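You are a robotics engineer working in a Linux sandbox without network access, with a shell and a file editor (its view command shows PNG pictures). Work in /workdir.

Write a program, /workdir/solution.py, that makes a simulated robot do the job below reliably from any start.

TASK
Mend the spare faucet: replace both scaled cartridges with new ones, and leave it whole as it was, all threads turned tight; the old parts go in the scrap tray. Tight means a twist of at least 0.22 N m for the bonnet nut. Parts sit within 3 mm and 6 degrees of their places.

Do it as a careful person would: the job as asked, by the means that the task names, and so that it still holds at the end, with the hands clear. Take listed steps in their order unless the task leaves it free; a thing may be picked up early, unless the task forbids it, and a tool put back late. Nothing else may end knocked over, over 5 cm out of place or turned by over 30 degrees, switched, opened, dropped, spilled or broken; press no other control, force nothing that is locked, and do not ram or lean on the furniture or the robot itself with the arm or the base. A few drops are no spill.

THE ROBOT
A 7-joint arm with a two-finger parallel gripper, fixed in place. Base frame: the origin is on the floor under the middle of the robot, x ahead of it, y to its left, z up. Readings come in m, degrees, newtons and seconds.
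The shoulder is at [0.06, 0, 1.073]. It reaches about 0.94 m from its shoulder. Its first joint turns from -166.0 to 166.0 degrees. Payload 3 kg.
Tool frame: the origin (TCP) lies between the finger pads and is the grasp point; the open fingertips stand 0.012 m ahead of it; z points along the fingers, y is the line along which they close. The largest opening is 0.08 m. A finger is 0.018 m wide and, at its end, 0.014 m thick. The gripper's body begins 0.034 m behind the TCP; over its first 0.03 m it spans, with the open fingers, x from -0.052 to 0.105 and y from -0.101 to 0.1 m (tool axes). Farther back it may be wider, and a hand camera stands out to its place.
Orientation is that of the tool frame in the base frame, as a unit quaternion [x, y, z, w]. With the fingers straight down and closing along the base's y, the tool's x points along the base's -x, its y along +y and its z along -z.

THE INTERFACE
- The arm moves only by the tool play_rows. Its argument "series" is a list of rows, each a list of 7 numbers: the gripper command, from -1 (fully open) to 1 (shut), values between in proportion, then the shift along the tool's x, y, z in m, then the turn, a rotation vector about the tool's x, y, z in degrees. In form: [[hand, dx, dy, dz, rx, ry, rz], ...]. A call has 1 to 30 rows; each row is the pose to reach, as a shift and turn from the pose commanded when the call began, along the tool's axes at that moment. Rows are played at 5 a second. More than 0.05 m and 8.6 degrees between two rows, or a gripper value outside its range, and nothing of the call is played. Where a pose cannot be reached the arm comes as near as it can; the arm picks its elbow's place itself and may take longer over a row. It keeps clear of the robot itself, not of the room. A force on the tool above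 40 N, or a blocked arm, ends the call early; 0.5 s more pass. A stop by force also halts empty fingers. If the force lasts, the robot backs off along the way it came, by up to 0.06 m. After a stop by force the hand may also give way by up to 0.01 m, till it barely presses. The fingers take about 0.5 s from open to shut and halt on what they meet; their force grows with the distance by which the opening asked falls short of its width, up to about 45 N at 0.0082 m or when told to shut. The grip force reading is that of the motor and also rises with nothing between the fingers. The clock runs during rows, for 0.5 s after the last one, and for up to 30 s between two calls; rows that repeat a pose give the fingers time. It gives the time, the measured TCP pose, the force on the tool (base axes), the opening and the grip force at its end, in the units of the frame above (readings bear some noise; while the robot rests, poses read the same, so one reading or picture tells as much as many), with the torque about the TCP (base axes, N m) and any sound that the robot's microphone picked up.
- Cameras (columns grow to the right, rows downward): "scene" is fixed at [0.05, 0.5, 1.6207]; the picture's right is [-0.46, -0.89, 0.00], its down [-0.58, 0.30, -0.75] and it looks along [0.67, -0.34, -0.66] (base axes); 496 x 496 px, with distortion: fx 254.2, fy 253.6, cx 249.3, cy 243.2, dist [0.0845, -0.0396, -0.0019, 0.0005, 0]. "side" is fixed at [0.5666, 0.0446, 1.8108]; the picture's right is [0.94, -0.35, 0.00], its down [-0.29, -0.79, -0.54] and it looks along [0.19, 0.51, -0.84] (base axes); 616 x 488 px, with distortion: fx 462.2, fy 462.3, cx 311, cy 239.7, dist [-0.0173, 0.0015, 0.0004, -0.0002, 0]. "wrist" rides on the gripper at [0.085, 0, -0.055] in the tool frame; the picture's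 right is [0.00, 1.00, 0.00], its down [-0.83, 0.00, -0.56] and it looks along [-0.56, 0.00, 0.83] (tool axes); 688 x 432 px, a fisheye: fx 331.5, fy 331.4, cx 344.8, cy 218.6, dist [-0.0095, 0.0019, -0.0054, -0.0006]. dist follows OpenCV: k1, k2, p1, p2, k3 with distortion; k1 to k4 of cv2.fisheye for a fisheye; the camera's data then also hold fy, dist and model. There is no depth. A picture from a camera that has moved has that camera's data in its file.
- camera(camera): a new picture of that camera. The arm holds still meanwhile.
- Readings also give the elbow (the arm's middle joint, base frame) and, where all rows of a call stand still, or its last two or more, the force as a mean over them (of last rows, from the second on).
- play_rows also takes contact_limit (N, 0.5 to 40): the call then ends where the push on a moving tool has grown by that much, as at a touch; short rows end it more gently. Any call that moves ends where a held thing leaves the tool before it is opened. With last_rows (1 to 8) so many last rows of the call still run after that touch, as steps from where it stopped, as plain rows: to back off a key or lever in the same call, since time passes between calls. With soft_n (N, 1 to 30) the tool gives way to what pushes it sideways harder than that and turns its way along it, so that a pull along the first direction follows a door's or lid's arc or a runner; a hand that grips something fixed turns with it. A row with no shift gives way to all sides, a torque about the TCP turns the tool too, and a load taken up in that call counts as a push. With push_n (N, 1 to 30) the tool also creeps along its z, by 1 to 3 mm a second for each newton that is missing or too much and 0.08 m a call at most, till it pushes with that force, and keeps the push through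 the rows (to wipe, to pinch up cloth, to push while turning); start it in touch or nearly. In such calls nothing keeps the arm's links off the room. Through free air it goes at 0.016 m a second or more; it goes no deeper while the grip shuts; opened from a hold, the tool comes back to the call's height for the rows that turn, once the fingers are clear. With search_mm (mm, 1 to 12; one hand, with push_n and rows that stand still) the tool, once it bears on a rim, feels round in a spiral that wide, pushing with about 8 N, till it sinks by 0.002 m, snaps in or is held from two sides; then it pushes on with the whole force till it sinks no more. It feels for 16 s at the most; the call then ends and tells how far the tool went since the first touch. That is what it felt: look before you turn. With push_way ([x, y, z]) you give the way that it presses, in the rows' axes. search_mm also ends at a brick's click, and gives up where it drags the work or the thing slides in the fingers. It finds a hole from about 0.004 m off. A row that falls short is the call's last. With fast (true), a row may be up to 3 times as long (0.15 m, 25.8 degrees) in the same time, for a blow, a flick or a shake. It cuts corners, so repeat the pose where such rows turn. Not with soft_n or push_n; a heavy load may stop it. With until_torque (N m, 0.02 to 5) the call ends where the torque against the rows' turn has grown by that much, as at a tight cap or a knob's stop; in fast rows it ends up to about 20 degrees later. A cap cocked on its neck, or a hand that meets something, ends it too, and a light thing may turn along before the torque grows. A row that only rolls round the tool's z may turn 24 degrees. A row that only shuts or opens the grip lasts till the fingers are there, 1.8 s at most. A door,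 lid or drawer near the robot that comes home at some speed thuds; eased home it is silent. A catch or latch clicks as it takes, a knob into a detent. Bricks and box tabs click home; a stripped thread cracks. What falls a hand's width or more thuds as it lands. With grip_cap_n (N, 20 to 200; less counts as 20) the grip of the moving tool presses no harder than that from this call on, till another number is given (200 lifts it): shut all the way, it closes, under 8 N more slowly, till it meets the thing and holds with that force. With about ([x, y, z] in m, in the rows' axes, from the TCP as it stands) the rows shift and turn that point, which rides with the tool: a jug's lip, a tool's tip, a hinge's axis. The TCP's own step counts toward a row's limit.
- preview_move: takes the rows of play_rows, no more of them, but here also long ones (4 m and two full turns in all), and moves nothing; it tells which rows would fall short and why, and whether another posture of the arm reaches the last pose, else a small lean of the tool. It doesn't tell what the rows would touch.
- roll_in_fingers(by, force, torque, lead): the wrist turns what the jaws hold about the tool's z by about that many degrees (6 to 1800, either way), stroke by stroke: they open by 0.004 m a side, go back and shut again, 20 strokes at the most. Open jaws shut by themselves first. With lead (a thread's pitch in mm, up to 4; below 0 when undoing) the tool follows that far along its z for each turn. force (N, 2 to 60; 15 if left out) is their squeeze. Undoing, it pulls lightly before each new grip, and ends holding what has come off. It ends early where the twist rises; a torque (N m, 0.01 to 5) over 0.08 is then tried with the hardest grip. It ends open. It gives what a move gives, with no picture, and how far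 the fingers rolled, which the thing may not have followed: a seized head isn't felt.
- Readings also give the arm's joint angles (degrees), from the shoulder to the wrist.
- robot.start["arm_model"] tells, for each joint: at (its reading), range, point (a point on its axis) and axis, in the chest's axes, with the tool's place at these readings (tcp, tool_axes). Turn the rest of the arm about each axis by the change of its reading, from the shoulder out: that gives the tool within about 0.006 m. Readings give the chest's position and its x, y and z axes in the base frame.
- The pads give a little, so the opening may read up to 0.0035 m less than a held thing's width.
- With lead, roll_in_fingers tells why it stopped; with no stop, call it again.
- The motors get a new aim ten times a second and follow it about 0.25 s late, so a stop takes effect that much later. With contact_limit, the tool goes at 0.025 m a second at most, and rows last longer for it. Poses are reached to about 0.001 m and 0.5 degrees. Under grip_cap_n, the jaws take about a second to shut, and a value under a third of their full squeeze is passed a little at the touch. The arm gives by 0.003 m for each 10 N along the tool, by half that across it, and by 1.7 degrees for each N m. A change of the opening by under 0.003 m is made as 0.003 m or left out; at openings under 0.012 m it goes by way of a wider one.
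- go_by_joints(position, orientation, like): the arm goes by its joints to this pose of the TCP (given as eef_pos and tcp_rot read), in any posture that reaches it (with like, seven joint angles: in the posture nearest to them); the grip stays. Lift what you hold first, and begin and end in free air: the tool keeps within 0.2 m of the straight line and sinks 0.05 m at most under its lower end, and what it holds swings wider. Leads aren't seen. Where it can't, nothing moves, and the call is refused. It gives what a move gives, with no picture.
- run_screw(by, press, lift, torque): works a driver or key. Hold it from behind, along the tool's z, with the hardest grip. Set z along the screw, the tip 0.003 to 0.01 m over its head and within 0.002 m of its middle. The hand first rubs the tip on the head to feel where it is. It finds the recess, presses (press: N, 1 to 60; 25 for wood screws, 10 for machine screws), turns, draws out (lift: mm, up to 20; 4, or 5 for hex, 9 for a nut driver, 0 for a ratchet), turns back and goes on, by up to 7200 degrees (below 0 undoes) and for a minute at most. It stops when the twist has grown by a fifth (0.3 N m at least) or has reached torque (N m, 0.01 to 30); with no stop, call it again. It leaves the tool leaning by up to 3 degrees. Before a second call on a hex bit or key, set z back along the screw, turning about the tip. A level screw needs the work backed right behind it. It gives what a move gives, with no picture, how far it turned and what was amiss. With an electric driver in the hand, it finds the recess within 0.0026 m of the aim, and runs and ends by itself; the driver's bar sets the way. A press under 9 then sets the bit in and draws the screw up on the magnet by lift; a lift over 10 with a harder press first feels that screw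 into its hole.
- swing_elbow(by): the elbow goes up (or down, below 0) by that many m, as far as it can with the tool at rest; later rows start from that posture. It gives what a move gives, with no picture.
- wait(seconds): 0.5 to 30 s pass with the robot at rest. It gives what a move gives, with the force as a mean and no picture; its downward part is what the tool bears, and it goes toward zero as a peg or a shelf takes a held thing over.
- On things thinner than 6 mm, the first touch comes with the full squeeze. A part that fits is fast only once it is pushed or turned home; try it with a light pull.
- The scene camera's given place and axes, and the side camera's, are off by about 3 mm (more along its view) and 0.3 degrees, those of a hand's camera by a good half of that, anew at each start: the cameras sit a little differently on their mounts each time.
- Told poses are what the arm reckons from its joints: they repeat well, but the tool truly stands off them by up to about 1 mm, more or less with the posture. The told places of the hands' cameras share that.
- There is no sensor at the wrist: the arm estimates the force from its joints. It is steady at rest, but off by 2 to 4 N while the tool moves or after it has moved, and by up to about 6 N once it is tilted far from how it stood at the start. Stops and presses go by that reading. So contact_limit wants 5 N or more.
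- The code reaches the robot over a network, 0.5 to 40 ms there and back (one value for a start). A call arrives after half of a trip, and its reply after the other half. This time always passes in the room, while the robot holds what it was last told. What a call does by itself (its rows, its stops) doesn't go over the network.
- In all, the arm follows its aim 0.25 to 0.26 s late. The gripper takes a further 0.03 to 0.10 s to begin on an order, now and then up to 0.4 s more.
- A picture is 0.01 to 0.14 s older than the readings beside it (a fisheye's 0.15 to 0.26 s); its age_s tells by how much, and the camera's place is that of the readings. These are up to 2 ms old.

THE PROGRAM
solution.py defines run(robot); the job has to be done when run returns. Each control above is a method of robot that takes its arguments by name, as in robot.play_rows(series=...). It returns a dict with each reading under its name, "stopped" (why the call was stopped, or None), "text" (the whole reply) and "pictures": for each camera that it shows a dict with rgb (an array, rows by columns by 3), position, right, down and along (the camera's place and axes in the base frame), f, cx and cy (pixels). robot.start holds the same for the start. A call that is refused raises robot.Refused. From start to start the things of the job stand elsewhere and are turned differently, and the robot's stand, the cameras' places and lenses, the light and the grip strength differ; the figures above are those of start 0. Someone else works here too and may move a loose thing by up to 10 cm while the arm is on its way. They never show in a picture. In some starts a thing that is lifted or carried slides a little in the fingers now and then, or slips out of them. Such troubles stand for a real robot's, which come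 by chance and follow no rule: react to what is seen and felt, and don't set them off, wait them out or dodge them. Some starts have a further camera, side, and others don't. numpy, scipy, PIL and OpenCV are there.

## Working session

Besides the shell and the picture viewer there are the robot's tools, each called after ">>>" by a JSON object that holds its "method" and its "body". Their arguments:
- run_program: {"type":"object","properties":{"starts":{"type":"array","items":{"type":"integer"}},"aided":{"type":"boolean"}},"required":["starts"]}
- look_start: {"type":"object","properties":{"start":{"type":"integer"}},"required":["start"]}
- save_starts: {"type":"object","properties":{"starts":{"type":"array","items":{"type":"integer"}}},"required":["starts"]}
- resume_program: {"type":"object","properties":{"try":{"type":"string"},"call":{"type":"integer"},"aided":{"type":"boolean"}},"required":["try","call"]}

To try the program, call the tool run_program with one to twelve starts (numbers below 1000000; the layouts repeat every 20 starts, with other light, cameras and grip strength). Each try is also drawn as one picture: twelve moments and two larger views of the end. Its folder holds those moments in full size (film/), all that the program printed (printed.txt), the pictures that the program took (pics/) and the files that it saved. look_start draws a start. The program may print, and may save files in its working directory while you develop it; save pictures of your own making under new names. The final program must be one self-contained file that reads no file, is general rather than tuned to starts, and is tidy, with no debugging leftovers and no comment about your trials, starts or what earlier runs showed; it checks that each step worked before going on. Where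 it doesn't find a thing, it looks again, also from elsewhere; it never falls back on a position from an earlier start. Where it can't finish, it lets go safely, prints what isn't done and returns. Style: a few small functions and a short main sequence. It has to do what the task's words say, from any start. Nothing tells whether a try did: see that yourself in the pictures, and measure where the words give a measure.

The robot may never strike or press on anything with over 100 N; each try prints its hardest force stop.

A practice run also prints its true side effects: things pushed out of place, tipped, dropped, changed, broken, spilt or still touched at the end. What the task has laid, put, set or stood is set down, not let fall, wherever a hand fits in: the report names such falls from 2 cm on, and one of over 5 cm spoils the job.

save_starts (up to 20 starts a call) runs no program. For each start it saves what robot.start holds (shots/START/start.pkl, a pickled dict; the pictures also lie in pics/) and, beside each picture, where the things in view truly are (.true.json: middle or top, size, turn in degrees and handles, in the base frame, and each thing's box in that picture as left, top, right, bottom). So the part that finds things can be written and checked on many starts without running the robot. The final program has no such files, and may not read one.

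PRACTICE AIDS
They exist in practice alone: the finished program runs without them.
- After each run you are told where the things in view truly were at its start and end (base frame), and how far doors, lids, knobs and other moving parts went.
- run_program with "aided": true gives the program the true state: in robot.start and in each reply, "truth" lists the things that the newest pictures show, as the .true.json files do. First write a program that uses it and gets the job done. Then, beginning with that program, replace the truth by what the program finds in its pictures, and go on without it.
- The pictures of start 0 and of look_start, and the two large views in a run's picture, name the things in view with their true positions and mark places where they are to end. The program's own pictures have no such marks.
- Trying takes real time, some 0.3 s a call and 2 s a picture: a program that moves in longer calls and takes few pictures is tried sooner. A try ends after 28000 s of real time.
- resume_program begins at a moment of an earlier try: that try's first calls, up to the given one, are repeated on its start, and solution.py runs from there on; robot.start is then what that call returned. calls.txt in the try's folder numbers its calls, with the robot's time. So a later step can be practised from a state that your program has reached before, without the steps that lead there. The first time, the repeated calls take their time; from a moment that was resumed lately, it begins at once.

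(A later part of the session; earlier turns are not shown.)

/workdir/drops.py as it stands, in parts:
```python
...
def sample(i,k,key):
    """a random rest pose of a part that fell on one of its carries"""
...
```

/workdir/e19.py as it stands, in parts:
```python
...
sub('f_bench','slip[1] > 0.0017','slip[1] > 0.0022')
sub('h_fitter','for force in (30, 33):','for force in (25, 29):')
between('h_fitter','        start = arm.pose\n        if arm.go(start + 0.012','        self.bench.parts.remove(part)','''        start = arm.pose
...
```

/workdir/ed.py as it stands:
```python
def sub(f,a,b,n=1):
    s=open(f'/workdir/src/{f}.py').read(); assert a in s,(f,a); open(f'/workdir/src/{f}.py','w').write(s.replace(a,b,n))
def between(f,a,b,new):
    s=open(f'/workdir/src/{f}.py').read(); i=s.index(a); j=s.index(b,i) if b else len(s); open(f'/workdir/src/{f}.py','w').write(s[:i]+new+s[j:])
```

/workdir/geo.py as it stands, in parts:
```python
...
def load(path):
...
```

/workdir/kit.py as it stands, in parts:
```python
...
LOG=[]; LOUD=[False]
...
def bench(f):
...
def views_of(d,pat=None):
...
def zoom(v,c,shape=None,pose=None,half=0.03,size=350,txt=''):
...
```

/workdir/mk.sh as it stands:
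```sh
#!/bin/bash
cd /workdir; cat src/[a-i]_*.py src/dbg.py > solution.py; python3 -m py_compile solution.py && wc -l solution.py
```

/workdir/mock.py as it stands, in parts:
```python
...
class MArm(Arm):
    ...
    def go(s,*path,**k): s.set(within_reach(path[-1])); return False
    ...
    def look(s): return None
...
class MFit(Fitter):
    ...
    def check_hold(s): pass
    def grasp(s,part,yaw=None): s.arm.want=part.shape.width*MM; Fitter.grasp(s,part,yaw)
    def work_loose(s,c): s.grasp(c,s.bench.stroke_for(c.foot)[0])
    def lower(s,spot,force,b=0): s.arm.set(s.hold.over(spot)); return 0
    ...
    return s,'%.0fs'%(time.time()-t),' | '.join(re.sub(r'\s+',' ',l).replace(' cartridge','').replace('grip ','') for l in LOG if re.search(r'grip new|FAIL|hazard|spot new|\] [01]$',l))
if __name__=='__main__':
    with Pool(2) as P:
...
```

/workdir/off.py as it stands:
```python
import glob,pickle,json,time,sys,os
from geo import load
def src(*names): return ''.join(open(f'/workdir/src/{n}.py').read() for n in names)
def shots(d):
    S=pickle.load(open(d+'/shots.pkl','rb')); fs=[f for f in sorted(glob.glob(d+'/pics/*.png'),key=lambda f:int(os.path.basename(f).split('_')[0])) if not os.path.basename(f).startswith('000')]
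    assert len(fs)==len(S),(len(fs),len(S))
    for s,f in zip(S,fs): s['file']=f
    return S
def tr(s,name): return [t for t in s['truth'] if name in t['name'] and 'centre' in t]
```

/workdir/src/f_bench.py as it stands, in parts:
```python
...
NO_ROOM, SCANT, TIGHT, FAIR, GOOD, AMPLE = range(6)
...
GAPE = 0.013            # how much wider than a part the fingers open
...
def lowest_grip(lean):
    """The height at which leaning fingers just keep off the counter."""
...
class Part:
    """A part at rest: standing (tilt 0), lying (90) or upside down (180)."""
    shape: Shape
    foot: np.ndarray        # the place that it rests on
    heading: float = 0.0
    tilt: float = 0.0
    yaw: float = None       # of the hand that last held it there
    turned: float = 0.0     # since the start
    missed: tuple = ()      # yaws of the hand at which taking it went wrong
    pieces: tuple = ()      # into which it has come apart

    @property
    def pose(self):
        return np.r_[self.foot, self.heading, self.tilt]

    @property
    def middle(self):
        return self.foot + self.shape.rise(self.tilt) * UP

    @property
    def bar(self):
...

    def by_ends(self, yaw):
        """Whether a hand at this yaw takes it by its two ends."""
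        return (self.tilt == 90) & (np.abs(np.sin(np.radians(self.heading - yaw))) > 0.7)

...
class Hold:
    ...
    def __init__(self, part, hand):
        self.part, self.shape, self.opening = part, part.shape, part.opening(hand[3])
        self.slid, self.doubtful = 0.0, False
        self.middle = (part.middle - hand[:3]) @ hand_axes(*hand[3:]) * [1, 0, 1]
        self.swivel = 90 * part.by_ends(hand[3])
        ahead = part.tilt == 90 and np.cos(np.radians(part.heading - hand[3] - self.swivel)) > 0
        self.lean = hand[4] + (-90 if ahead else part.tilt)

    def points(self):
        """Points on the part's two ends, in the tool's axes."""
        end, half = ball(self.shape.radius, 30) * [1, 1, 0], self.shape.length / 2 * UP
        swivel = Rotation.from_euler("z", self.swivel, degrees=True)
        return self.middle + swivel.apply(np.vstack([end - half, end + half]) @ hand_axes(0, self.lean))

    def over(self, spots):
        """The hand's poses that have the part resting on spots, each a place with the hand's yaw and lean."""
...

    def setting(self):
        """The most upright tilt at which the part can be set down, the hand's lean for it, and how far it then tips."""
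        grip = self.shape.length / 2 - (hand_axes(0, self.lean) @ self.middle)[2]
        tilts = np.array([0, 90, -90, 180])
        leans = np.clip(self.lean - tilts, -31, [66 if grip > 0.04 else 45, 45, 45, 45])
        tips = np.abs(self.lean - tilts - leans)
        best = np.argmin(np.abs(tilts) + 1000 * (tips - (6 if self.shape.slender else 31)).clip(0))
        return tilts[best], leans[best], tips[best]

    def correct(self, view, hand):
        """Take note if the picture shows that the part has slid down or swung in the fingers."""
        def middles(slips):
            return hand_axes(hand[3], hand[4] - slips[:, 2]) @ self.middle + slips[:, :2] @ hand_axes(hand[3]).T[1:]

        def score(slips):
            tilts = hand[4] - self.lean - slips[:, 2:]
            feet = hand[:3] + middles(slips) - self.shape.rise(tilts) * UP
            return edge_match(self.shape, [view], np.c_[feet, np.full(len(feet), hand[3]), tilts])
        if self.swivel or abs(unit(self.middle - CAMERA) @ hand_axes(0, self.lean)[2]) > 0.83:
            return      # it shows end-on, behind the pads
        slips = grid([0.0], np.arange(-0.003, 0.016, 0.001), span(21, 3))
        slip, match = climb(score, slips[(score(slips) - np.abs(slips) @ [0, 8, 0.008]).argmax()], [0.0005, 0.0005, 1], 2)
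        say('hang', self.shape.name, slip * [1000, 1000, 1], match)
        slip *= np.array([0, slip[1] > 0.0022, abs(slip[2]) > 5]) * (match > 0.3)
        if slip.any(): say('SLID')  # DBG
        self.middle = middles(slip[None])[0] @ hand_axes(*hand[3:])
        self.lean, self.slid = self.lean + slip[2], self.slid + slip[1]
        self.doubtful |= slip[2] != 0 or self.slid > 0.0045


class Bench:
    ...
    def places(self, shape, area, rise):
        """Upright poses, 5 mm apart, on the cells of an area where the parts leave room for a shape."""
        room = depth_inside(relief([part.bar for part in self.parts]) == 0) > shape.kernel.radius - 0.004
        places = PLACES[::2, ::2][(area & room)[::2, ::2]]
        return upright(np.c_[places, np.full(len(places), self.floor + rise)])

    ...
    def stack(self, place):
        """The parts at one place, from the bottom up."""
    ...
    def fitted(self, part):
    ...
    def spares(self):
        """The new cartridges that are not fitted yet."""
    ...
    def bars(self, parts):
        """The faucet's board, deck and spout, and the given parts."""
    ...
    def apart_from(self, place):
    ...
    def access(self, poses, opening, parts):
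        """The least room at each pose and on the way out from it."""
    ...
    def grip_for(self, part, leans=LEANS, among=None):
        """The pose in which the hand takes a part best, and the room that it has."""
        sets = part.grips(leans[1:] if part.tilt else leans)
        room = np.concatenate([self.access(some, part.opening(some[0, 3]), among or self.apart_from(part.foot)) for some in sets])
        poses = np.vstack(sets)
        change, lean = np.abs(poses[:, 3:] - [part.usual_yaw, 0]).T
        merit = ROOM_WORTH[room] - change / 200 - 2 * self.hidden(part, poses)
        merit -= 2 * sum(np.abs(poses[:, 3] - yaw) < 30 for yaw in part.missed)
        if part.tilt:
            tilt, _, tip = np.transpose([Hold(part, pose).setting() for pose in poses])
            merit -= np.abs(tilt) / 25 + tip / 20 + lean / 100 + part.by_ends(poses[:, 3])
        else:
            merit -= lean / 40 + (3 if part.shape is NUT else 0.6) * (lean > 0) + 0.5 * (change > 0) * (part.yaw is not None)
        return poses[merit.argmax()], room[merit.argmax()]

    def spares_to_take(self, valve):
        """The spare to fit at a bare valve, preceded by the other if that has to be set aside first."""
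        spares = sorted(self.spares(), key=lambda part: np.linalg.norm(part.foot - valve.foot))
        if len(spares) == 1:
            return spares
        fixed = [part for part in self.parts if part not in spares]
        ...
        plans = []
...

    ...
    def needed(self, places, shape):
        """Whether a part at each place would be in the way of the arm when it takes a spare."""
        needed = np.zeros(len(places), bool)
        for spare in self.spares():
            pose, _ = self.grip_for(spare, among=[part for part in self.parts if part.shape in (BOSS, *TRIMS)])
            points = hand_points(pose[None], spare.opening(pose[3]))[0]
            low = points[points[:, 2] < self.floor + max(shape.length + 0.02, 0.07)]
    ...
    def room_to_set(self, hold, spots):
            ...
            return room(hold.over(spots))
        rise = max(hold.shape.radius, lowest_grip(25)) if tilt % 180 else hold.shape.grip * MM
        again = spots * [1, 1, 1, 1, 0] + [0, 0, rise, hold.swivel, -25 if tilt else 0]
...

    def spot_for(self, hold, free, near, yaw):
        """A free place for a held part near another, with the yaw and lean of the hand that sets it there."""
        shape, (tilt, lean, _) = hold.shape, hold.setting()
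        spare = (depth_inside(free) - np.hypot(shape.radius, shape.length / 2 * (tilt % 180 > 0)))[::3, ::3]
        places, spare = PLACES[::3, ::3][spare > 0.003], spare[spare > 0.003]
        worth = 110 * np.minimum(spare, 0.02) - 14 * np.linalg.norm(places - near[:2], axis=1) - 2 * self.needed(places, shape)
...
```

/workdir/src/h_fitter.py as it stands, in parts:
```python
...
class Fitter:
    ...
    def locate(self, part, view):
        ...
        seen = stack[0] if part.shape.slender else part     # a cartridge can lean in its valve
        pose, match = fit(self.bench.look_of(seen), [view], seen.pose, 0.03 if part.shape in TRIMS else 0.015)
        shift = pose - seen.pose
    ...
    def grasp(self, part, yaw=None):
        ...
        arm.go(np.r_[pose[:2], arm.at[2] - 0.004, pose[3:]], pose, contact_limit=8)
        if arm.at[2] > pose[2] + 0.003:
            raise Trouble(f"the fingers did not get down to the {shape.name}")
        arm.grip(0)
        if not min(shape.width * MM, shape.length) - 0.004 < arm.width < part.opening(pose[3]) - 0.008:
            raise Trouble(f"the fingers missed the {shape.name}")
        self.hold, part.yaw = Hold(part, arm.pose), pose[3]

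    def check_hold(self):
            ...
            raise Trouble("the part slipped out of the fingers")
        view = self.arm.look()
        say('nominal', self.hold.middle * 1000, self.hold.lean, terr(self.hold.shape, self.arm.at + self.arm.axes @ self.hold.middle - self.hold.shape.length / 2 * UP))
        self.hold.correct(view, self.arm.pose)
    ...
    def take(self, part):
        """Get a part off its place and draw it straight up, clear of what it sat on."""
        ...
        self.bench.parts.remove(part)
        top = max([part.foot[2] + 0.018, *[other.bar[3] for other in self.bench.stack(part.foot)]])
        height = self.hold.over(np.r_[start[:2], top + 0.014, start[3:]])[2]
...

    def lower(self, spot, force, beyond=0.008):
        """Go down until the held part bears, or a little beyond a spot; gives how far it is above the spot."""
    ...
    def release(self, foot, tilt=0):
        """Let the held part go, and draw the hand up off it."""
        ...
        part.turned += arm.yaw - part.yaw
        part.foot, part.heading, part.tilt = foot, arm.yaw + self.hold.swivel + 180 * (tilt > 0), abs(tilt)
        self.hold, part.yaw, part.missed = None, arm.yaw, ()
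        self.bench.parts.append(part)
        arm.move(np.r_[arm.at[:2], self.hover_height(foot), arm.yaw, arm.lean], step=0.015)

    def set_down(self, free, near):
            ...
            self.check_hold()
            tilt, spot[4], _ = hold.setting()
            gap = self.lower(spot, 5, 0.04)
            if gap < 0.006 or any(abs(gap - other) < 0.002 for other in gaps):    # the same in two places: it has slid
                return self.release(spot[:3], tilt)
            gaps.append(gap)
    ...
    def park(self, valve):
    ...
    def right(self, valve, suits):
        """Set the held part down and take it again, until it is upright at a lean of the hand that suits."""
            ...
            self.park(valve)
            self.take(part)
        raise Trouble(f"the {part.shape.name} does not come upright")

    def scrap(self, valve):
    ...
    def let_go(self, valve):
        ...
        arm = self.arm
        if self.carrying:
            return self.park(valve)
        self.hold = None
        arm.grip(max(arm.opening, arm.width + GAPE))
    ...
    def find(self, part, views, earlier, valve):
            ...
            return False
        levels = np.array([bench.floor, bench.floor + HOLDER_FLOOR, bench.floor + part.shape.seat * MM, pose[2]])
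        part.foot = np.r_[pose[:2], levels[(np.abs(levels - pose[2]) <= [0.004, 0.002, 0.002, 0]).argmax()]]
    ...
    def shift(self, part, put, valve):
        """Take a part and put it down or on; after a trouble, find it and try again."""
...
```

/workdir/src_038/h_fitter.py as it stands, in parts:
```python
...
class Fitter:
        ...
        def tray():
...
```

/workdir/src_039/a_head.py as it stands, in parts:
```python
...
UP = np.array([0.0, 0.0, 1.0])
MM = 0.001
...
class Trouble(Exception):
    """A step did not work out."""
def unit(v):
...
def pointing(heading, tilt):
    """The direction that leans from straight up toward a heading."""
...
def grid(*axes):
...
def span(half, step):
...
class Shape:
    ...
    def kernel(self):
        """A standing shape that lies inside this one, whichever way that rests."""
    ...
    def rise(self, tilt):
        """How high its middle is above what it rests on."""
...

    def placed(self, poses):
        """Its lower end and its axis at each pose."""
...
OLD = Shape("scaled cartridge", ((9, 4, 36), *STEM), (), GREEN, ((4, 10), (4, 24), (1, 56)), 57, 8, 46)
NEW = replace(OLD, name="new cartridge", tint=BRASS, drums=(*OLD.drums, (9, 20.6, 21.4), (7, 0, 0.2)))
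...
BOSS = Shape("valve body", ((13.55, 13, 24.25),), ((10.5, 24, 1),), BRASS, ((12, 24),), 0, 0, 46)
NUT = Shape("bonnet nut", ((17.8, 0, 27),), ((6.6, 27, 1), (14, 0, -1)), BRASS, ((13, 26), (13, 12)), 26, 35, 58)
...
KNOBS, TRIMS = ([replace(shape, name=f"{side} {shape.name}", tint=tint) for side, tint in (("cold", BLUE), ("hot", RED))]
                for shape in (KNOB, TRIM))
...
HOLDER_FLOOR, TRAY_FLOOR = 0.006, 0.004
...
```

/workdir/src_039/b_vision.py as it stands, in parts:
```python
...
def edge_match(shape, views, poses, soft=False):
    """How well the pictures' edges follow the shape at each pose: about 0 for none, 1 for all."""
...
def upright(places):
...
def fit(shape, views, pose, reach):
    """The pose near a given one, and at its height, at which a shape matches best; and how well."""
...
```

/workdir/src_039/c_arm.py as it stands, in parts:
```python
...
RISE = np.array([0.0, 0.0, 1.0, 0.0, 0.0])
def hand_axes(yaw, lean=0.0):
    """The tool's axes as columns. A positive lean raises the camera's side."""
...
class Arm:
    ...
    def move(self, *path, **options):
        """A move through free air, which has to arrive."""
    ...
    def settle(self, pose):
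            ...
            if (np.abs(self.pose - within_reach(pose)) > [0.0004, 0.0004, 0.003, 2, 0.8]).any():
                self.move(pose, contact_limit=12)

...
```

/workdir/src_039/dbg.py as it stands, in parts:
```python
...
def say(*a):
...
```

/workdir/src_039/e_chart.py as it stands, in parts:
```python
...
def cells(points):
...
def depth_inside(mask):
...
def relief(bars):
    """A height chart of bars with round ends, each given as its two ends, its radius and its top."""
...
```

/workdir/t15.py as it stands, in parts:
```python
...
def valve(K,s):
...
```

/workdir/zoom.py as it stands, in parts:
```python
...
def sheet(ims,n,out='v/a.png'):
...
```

View /workdir/v/a.png

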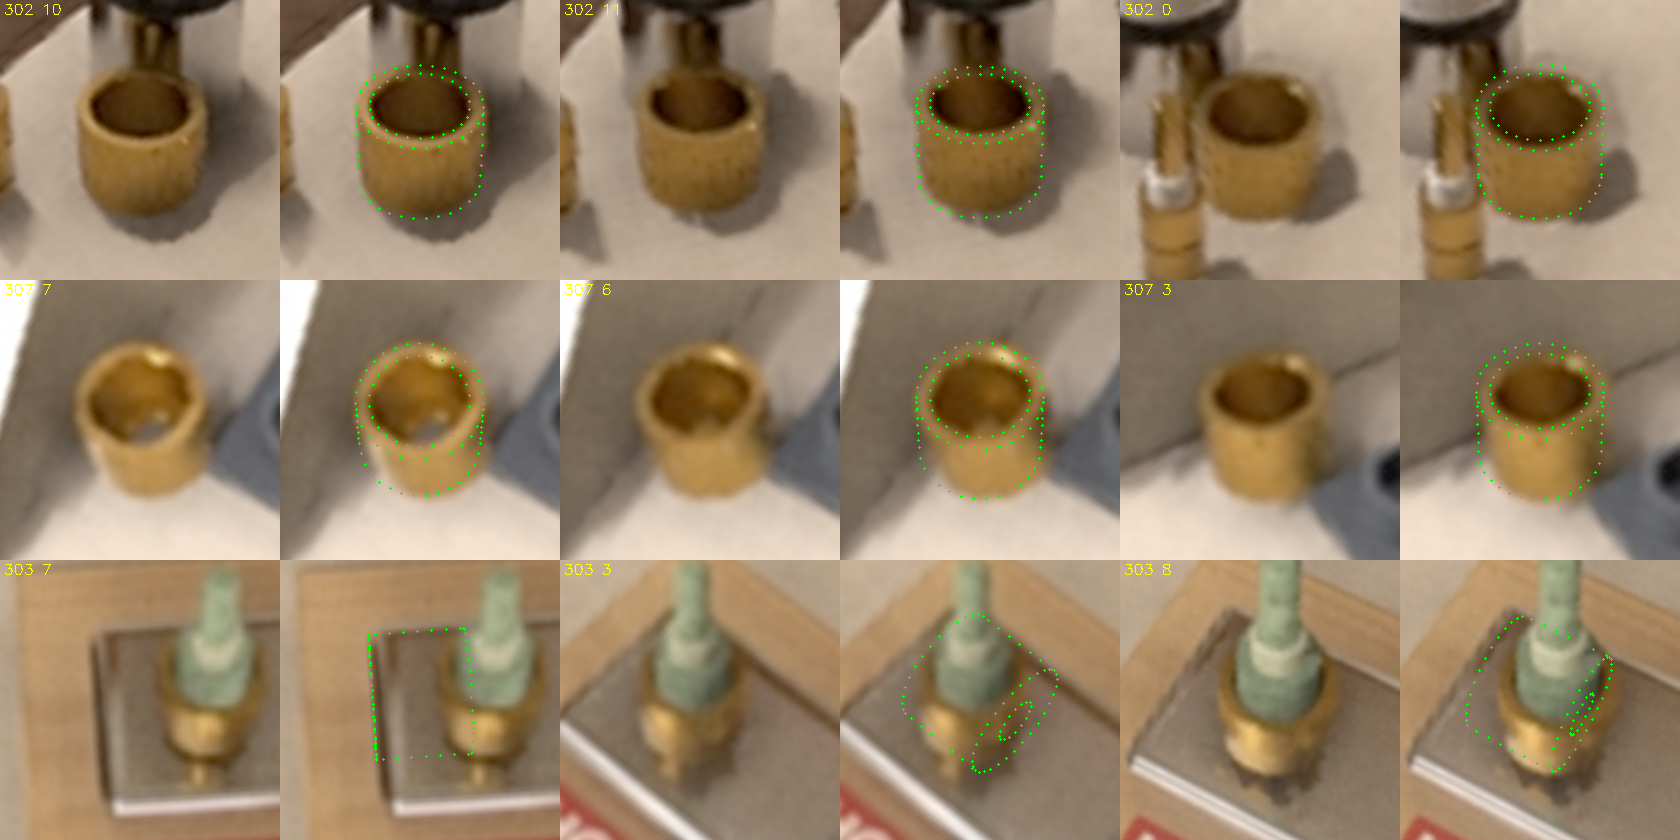

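```bash
cd /workdir; cat > t48.py <<'E'
from kit import *
ims=[]
for d,p in (('037_start302',[0.3847,0.6915,0.86,0,180]),('037_start307',[0.6038,0.5358,0.86,0,180]),('037_start310',[0.683,0.47,0.86,0,0])):
    V=[(s,v) for s,v in views_of(d,'recover')]; p=np.array(p)
    if d[-3:]=='310':
        sc=np.array([edge_match(NUT,[v],p[None])[0] for s,v in V]); k=sc.argmax()//12*12; V=V[k:k+12]
    V=V[:12]; vs=[v for s,v in V]
    for z in (0,.002,.004,.006):
        q,m=fit(NUT,vs,p+z*RISE,0.01); print(d,z,q,m)
    p,m=fit(NUT,vs,p,0.01)
    sc=[edge_match(NUT,[v],p[None])[0] for s,v in V]; print(np.round(sc,2))
    for k in (2,7,10):
        ims.append(zoom(V[k][1],p[:3]+0.014*UP,half=0.035,size=280,txt=f'{d[-3:]} {k}')); ims.append(zoom(V[k][1],p[:3]+0.014*UP,NUT,p,half=0.035,size=280))
sheet(ims,6)
E
python3 t48.py; grep -rh "bonnet" runs/03[67]*/../../shots/*/pics/*.true.json 2>/dev/null | head -2; python3 - <<'E'
import pickle,glob
for f in glob.glob('/workdir/runs/037_start30[27]/shots.pkl'):
    S=pickle.load(open(f,'rb'))
    for s in S:
        if s['tag']=='recover':
            t=[t for t in s['truth'] if 'bonnet' in t['name']]
            if t: print(f[-13:-10],t[0]); break
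E
```

```text
037_start302 0 [  0.385   0.694   0.86    0.    180.   ] 0.5317694180178861
037_start302 0.002 [  0.384   0.694   0.862   0.    180.   ] 0.5641587883066105
037_start302 0.004 [  0.385   0.692   0.864   0.    180.   ] 0.5924050911229984
037_start302 0.006 [  0.385   0.69    0.866   0.    180.   ] 0.5705536486196013
[0.62 0.54 0.47 0.43 0.42 0.49 0.43 0.48 0.59 0.3  0.41 0.34]
037_start307 0 [  0.606   0.538   0.86    0.    180.   ] 0.4578460618561389
037_start307 0.002 [  0.605   0.537   0.862   0.    180.   ] 0.4545310151343253
037_start307 0.004 [  0.605   0.536   0.864   0.    180.   ] 0.44847155926274324
037_start307 0.006 [  0.604   0.535   0.866   0.    180.   ] 0.4397401248707491
[0.36 0.36 0.37 0.42 0.46 0.47 0.47 0.54 0.39 0.2  0.16 0.2 ]
037_start310 0 [0.684 0.47  0.86  0.    0.   ] 0.8633053249782986
037_start310 0.002 [0.683 0.47  0.862 0.    0.   ] 0.9211856418185764
037_start310 0.004 [0.682 0.47  0.864 0.    0.   ] 0.8472489166259765
037_start310 0.006 [0.68  0.47  0.866 0.    0.   ] 0.8117848205566406
[0.6  0.83 0.77 0.81 0.73 0.88 0.77 0.8  0.82 0.93 0.36 0.91]
302 {'name': 'bonnet nut', 'centre': [0.385, 0.694, 0.873], 'size': [0.036, 0.036, 0.027], 'yaw': 77.0, 'tilt': 180, 'foot_top_z': [0.86, 0.887]}
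307 {'name': 'bonnet nut', 'centre': [0.605, 0.535, 0.876], 'size': [0.036, 0.036, 0.027], 'yaw': -21.0, 'tilt': 170, 'foot_top_z': [0.859, 0.894]}
```

View /workdir/v/a.png

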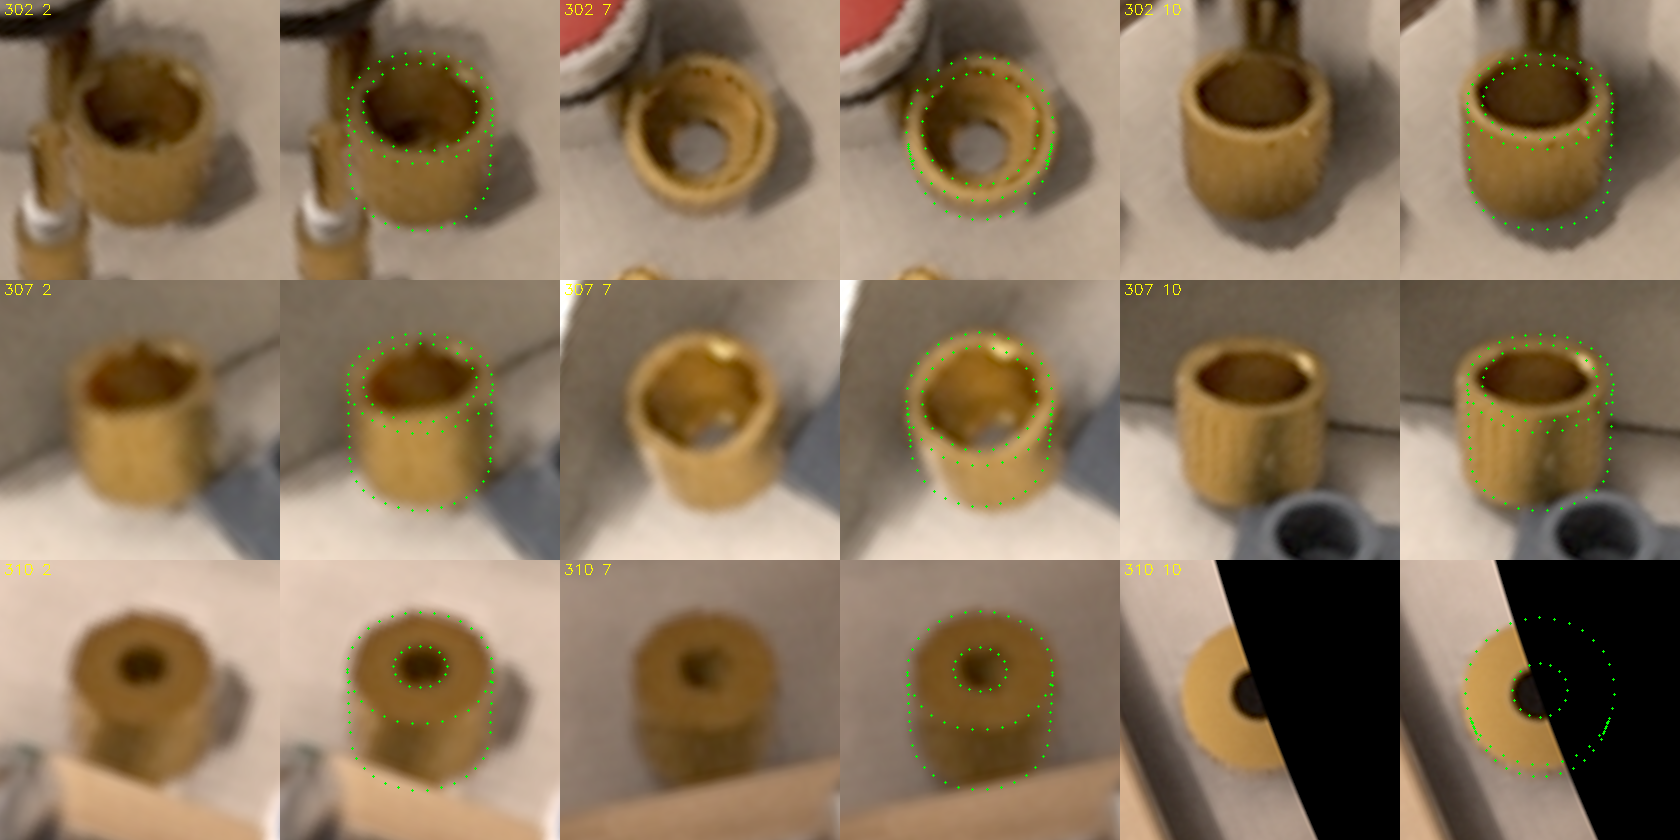

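```bash
cd /workdir; cat > e20.py <<'E'
from ed import *
sub('f_bench','''    pieces: tuple = ()      # into which it has come apart
''','''    pieces: tuple = ()      # into which it has come apart
    astray: bool = False    # it is not where the hand left it
''')
between('f_bench','    def by_ends(self, yaw):','    def points(self):','''    def askew(self, yaw):
        """The angle between a lying part and the pads of a hand at this yaw."""
        return (self.tilt == 90) * ((self.heading - yaw + 90) % 180 - 90)

    def opening(self, yaw):
        """How wide a hand at this yaw opens for it."""
        turn = np.radians(abs(self.askew(yaw)))
        lying = np.sin(turn) * self.shape.length + np.cos(turn) * 2 * self.shape.radius
        return min(GAPE + (lying if self.tilt == 90 else self.shape.width * MM), 0.08)

    def grips(self, leans):
        """The poses in which the hand could take it, in sets that share their opening, and how far off centre they are."""
        shape = self.shape
        if self.tilt != 90:
            poses = grid(*(self.foot + shape.grip * MM * UP)[:, None], self.usual_yaw + span(300, 5), leans)
            yield poses, np.zeros(len(poses))
            return
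        for turn in (0, 20, 90) if shape.slender else (0, 20, 45, 70, 90):
            yaws = self.heading + np.unique(span(540, 180)[:, None] + [turn, -turn])
            alongs, aheads = ([23, -14, -26], [0]) if shape.slender and turn < 90 else ([0], span(5, 5))
            along, ahead, aside, up, yaw, lean = grid(alongs, aheads, span(4, 4), [0, 7], yaws, leans[::2]).T[..., None]
            shifts = along * pointing(self.heading, 90) + ahead * pointing(yaw[:, 0], 90) + aside * pointing(yaw[:, 0] + 90, 90)
            shifts = MM * shifts + np.maximum(shape.radius + up * MM, lowest_grip(lean)) * UP
            yield np.c_[self.foot + shifts, yaw, lean], (np.abs(ahead) / 5 + np.abs(aside) + up)[:, 0] * MM


class Hold:
    """How a part sits in the fingers: its middle in the tool's axes, and the hand's lean at which it is upright."""

    def __init__(self, part, hand, width=0.0):
        self.part, self.shape, self.opening, self.width = part, part.shape, part.opening(hand[3]), width
        self.slid, self.doubtful = 0.0, part.astray and part.tilt == 0
        self.middle = (part.middle - hand[:3]) @ hand_axes(*hand[3:]) * [1, 0, 1]
        self.swivel = part.askew(hand[3]) * (abs(part.askew(hand[3])) > 30)     # less than that, the pads square it
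        ahead = part.tilt == 90 and np.cos(np.radians(part.heading - hand[3] - self.swivel)) > 0
        self.lean = hand[4] + (-90 if ahead else part.tilt)

''')
between('f_bench','    def setting(self):','    def correct(self','''    def setting(self):
        """The most upright tilt in which the part can be left, the hand's lean for it, and how far it then tips."""
        shape, tilts = self.shape, np.array([0, 90, -90, 180])
        exact = (self.lean + tilts + 180) % 360 - 180
        grip = shape.length / 2 - (hand_axes(0, self.lean) @ self.middle)[2]
        leans = np.clip(exact, -31, [66 if grip > 0.04 else 45, 45, 45, 45])
        topples = np.abs(tilts % 180 - np.degrees(np.arctan2(2 * shape.radius, shape.length)))
        risk = (np.abs(leans - exact) - np.clip(topples - 15, 6, 36)).clip(0) + 90 * (tilts % 180 == 0) * bool(self.swivel)
        risk += (lowest_grip(leans) - self.over(np.c_[np.zeros((4, 4)), leans])[:, 2]).clip(0) / MM
        best = np.argmin(np.abs(tilts) + 1000 * risk)
        return tilts[best], leans[best], (leans - exact)[best]

''')
between('f_bench','        sets = part.grips(leans[1:]','        change, lean =','''        sets, offsets = zip(*part.grips(leans[1:] if part.tilt else leans))
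        room = np.concatenate([self.access(some, part.opening(some[0, 3]), among or self.apart_from(part.foot)) for some in sets])
        roomy = room >= min(room.max(), SCANT)
        poses, offsets, room = np.vstack(sets)[roomy], np.concatenate(offsets)[roomy], room[roomy]
''')
between('f_bench','        if part.tilt:\n            tilt, _, tip','        else:\n            merit -= lean / 40','''        if part.tilt and room.any():
            tilt, later, tip = np.abs([Hold(part, pose).setting() for pose in poses]).T
            merit -= tilt / 25 + tip / 30 + (lean + later) / 100 + np.abs(part.askew(poses[:, 3])) / 60 + 120 * offsets
''')
between('f_bench','        rise = max(hold.shape.radius, lowest_grip(25))','    def spot_for','''        rise = max(hold.shape.radius, lowest_grip(40)) if tilt % 180 else hold.shape.grip * MM
        again = spots * [1, 1, 1, 1, 0] + [0, 0, rise, hold.swivel + 180 * (tilt < 0), 0]
        ways = [(-180, -25), (0, 40), (180, -25), (-360, 40)] if tilt % 180 else [(0, -25 if tilt else 0)]
        again = np.max([room(again + [0, 0, 0, *way]) for way in ways], 0)
        return np.minimum(room(hold.over(spots)), again if tilt % 180 else again.max(1, keepdims=True))

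''')
sub('f_bench','''        shape, (tilt, lean, _) = hold.shape, hold.setting()
        spare = (depth_inside(free) - np.hypot(shape.radius, shape.length / 2 * (tilt % 180 > 0)))[::3, ::3]
''','''        shape, (tilt, lean, tip) = hold.shape, hold.setting()
        size = np.hypot(shape.radius, shape.length / 2 * (tilt % 180 > 0)) + abs(shape.drift(tilt, tip))
        spare = (depth_inside(free) - size)[::3, ::3]
''')
sub('a_head','''    def placed(self, poses):''','''    def drift(self, tilt, tip):
        """How far it shifts as it tips into a tilt."""
        return -self.rise(tilt) * np.tan(np.radians(tip))

    def placed(self, poses):''')
sub('f_bench','''when it takes a spare."""''','''when it takes a spare or a stray part."""''')
sub('f_bench','''        for spare in self.spares():
            pose, _ = self.grip_for(spare, among=[part for part in self.parts if part.shape in (BOSS, *TRIMS)])
''','''        for spare in {*self.spares(), *[part for part in self.parts if part.astray]}:
            pose, _ = self.grip_for(spare, among=[part for part in self.apart_from(spare.foot) if part.shape in (BOSS, *TRIMS)])
''')
sub('f_bench','''    def spares_to_take(self, valve):''','''    def in_the_way(self, part):
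        """The loose part, if any, that should be set aside to give the hand room at another."""
        others, room = self.apart_from(part.foot), self.grip_for(part)[1]
        loose = [other for other in others if not (room >= TIGHT or self.fitted(other) or other.astray or other.shape is OLD)]
        gains = [min(self.grip_for(part, among=[*{*others} - {other}])[1], self.grip_for(other)[1]) for other in loose]
        return [loose[np.argmax(gains)]] if max(gains, default=0) > room else []

    def spares_to_take(self, valve):''')
sub('f_bench','''        room = depth_inside(relief([part.bar for part in self.parts]) == 0) > shape.kernel.radius - 0.004
''','''        taken = (relief([part.bar for part in self.parts]) > 0) | (relief(self.bars([])) > self.floor + rise + 0.004)
        room = depth_inside(~taken) > shape.kernel.radius - 0.004
''')
sub('f_bench','where the parts leave room for a shape','where the faucet and the parts leave room for a shape')

# fitter
sub('h_fitter','0.03 if part.shape in TRIMS else 0.015','0.03 if part.shape in TRIMS else 0.015')
sub('h_fitter','''        if arm.at[2] > pose[2] + 0.003:
            raise Trouble(f"the fingers did not''','''        if np.abs(arm.at - pose[:3]).max() > 0.0035:
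            raise Trouble(f"the fingers did not''')
sub('h_fitter','part.opening(pose[3]) - 0.008:','part.opening(pose[3]) - 0.007:')
sub('h_fitter','self.hold, part.yaw = Hold(part, arm.pose), pose[3]','self.hold, part.yaw = Hold(part, arm.pose, arm.width), pose[3]')
sub('h_fitter','''        view = self.arm.look()
        say('nominal\'''','''        if abs(self.arm.width - self.hold.width) > 0.0025:
            self.hold.width = self.arm.width
            raise Trouble("the part has shifted in the fingers")
        view = self.arm.look()
        say('nominal\'''')
between('h_fitter','        top = max([part.foot[2] + 0.018','    def lower(self','''        self.draw_up(part.foot)
        self.check_hold()

    def draw_up(self, place):
        """Raise the held part straight up, clear of a place and of what stands on it."""
        pose = self.arm.pose
        top = max([place[2] + 0.018, *[other.bar[3] for other in self.bench.stack(place)]])
        height = self.hold.over(np.r_[pose[:2], top + 0.014, pose[3:]])[2]
        self.arm.move(np.r_[pose[:2], max(height, pose[2]), pose[3:]], step=0.015)

''')
sub('h_fitter','''arm.yaw + self.hold.swivel + 180 * (tilt > 0), abs(tilt)
        self.hold, part.yaw, part.missed = None, arm.yaw, ()''','''arm.yaw + self.hold.swivel + 180 * (tilt < 0), abs(tilt)
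        self.hold, part.yaw, part.missed, part.astray = None, arm.yaw, (), False''')
sub('h_fitter','''            tilt, spot[4], _ = hold.setting()''','''            tilt, spot[4], tip = hold.setting()''')
sub('h_fitter','return self.release(spot[:3], tilt)','return self.release(spot[:3] + hold.shape.drift(tilt, tip) * pointing(spot[3], 90), tilt)')
sub('c_arm','''                self.move(pose, contact_limit=12)''','''                self.go(pose, contact_limit=12)''')
sub('h_fitter','''        if self.carrying:
            return self.park(valve)''','''        if self.carrying:
            self.draw_up(valve.foot if np.linalg.norm((arm.at - valve.foot)[:2]) < 0.03 else np.r_[arm.at[:2], self.bench.floor])
            return self.park(valve)''')
between('h_fitter','        levels = np.array([bench.floor','        bench.parts.append(part)\n        return True','''        levels = np.r_[bench.floor + np.array([HOLDER_FLOOR, TRAY_FLOOR * bench.tray[cells(pose)], part.shape.seat * MM]), pose[2]]
        plays = [0.002 * (part.shape is NEW and not pose[4]), 0.006, 0.002, 1]
        part.foot = np.r_[pose[:2], levels[(np.abs(levels - pose[2]) < plays).argmax()]]
        part.heading, part.tilt, part.astray = *pose[3:], True
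''')
sub('h_fitter','''                    break
                self.take(part)
''','''                    break
                for other in self.bench.in_the_way(part) if part.astray else ():
                    self.shift(other, self.park, valve)
                self.take(part)
''')
sub('f_bench','self.slid, self.doubtful = 0.0, part.astray and part.tilt == 0','self.slid, self.doubtful = 0.0, False')
E
PYTHONPATH=. python3 e20.py; ./mk.sh
cat > t49.py <<'E'
from drops import *
import mock
from mock import MArm,MFit
from multiprocessing import Pool
key=sys.argv[1]; N=int(sys.argv[2])
def job(a):
    cv2.setNumThreads(1); LOG.clear(); b,p,valve,rec=sample(*a,key); t=time.time(); p.astray=True; b.parts.append(p); t0=p.tilt
    c=np.mean([v.foot for v in b.valves],0); al=unit(b.valves[1].foot-b.valves[0].foot); where=np.round([(p.foot-c)@al*1000,(p.foot-c)@np.cross(al,UP)*1000])
    f=MFit(MArm(np.r_[b.valves[0].foot[:2],1.08,120,0]),b)
    try:
        f.shift(p,f.scrap if p.shape is OLD else lambda v:f.right(v,lambda lean:abs(lean)<2),valve); res='ok'
    except (Trouble,RuntimeError) as e: res=re.sub('TROUBLE|bonnet |cartridge','',str(e))[:70]
    steps=[re.sub(r'(grip|spot) (\w)[a-z ]* \[(.*?)\] (?:room )?(\d).*',lambda m:f"{m[1][0]}{m[2]}{float(m[3].split()[4]):.0f}r{m[4]}",l) for l in LOG if re.match('grip|spot|hazard',l)]
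    return a,t0,where,res,' '.join(steps),round(time.time()-t)
if __name__=='__main__':
  jobs=[(i,k) for i in range(20) for k in range(N)] if len(sys.argv)<4 else eval(sys.argv[3])
  with Pool(2) as P:
    R=[]
    for r in P.imap(job,jobs): R.append(r); print(*r,flush=True)
  for t in (0,90,180):
    S=[r for r in R if r[1]==t]
    if S: print('TOTAL',t,len(S),np.mean([r[3]=='ok' for r in S]))
E
sed -i 's/def grasp(s,part,yaw=None): s.arm.want=part.shape.width\*MM; Fitter.grasp(s,part,yaw)/def grasp(s,part,yaw=None): s.arm.want=min(part.shape.width*MM,part.shape.length); Fitter.grasp(s,part,yaw)/' mock.py
timeout 500 python3 t49.py nut 2 2>&1 | cut -c1-170
```

```text
1602 solution.py
(0, 0) 90 [110. -84.] ok gb5r2 sb5r4 gb-25r4 sb45r4 gb0r4 20
(0, 1) 0 [-119. -114.] ok gb10r2 sb10r3 hazard 0.254 gb0r4 9
(1, 0) 90 [-119.  133.] ok gb35r2 hazard 0.261 sb-31r2 hazard 0.376 gb0r4 13
(1, 1) 0 [-12. 103.] ok gb0r5 2
(2, 0) 90 [  99. -101.] ok gb5r2 hazard 0.033 sb5r3 hazard 0.092 gb45r5 sb-31r2 hazard 0.214 gb0r5 hazard 0.192 28
(2, 1) 180 [ 72. -88.] ok gh0r5 sh0r4 gb55r2 sb-31r3 gb45r5 hazard 0.012 sb-31r4 gb0r4 32
(3, 0) 0 [141. -72.] ok gb0r4 1
(3, 1) 90 [134.  87.] ok gb-15r3 sb-15r5 gb-25r5 sb45r3 gb0r5 hazard 0.149 28
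(4, 0) 90 [-163.  151.] ok gb35r3 sb-31r3 gb0r5 16
(4, 1) 90 [-20. 137.] ok gb-15r4 sb45r4 gb0r4 18
(5, 0) 90 [-41. 137.] ok gb-5r3 sb-5r1 hazard 0.197 gb45r4 hazard 0.163 sb-31r4 gb0r4 24
(5, 1) 90 [49. 90.] ok gb5r5 sb5r2 gb25r4 sb-31r4 gb0r5 20
(6, 0) 0 [-95. -73.]  grasp nut the hand has no room at the nut gb0r0 5
(6, 1) 90 [-112.  -87.] ok gb-5r3 sb-5r3 gb45r4 sb-31r3 gb0r3 19
(7, 0) 0 [38. 88.] ok gb5r2 sb5r4 hazard 0.012 gb0r3 11
(7, 1) 90 [  9. 117.] ok gb15r4 sb15r2 gb-25r2 hazard 0.168 sb45r3 hazard 0.249 gb0r5 24
(8, 0) 180 [  55. -121.] ok gb55r2 hazard 0.477 sb-31r3 hazard 0.088 gb45r5 hazard 0.012 sb-31r4 gb0r5 20
(8, 1) 0 [ 82. -89.] ok gb50r3 hazard 0.17 sb45r4 hazard 0.148 gb0r4 hazard 0.013 12
(9, 0) 90 [186. -27.] ok gn0r4 sn0r5 gb5r2 hazard 0.043 sb5r4 hazard 0.069 gb45r4 sb-31r3 gb0r5 39
(9, 1) 90 [149. -40.] ok gb-5r3 sb-5r3 hazard 0.013 gb-15r4 sb45r3 gb0r3 22
(10, 0) 90 [-22. 116.] ok gb5r3 hazard 0.012 sb5r4 hazard 0.061 gb25r4 sb-31r5 gb0r5 24
(10, 1) 0 [-59. 109.] ok gb10r2 hazard 0.174 sb10r5 hazard 0.154 gb0r5 11
(11, 0) 90 [150. -39.] ok gb-5r3 sb-5r2 hazard 0.043 gb-15r4 sb45r4 gb0r4 15
(11, 1) 0 [95. 90.] ok gb15r2 sb15r4 gb0r3 8
(12, 0) 90 [116. 102.] ok gb-5r3 sb-5r2 hazard 0.203 gb35r3 hazard 0.274 sb-31r3 hazard 0.186 gb0r4 27
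(12, 1) 0 [130.  72.] ok gb0r2 1
(13, 0) 90 [210. -39.] ok gb35r4 sb35r3 gb-15r4 sb45r5 gb0r5 13
(13, 1) 90 [145. -92.] ok gb5r4 sb5r3 gb-15r4 sb45r5 gb0r5 hazard 0.011 16
(14, 0) 90 [88. 95.] ok gb15r3 sb15r4 gb-25r4 sb45r3 gb0r3 19
(14, 1) 90 [100.  88.] ok gb-15r1 sb45r3 gb0r3 11
(15, 0) 90 [ 40. -95.]  grasp nut the hand has no room at the nut gb-5r0 8
(15, 1) 180 [ 52. -90.]  grasp nut the hand has no room at the nut gb0r0 4
(16, 0) 0 [ 126. -100.] ok gb0r2 hazard 0.126 3
(16, 1) 180 [173. -43.] ok gb-10r4 sb-10r4 gb-25r4 sb45r5 gb-25r5 hazard 0.011 sb45r4 gb0r5 38
(17, 0) 90 [-28.  96.] ok gb-5r3 hazard 0.026 sb-5r3 hazard 0.084 gb45r5 sb-31r4 gb0r4 24
(17, 1) 90 [135. 108.] ok gb25r4 sb25r4 gb-25r4 sb45r5 gb0r4 21
(18, 0) 180 [161. -32.]  set nut there is no free place for the nut gn0r5 sn0r5 gb40r4 34
(18, 1) 90 [-70.  80.] ok gb-15r3 sb45r4 gb0r3 hazard 0.011 14
(19, 0) 180 [141. -55.] ok gb0r3 sb0r4 hazard 0.036 gb-25r4 sb45r5 gb-25r5 hazard 0.011 sb45r4 gb0r4 36
(19, 1) 180 [148.  25.] ok gb0r2 sb0r4 hazard 0.04 gb55r4 sb-31r5 gb25r5 sb-31r5 gb0r4 43
Trouble with the bonnet nut: the hand has no room at the bonnet nut.
Trouble with the bonnet nut: the hand has no room at the bonnet nut.
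Trouble with the bonnet nut: the hand has no room at the bonnet nut.
Trouble with the bonnet nut: there is no free place for the bonnet nut.
TOTAL 0 10 0.9
TOTAL 90 23 0.9565217391304348
TOTAL 180 7 0.7142857142857143
```

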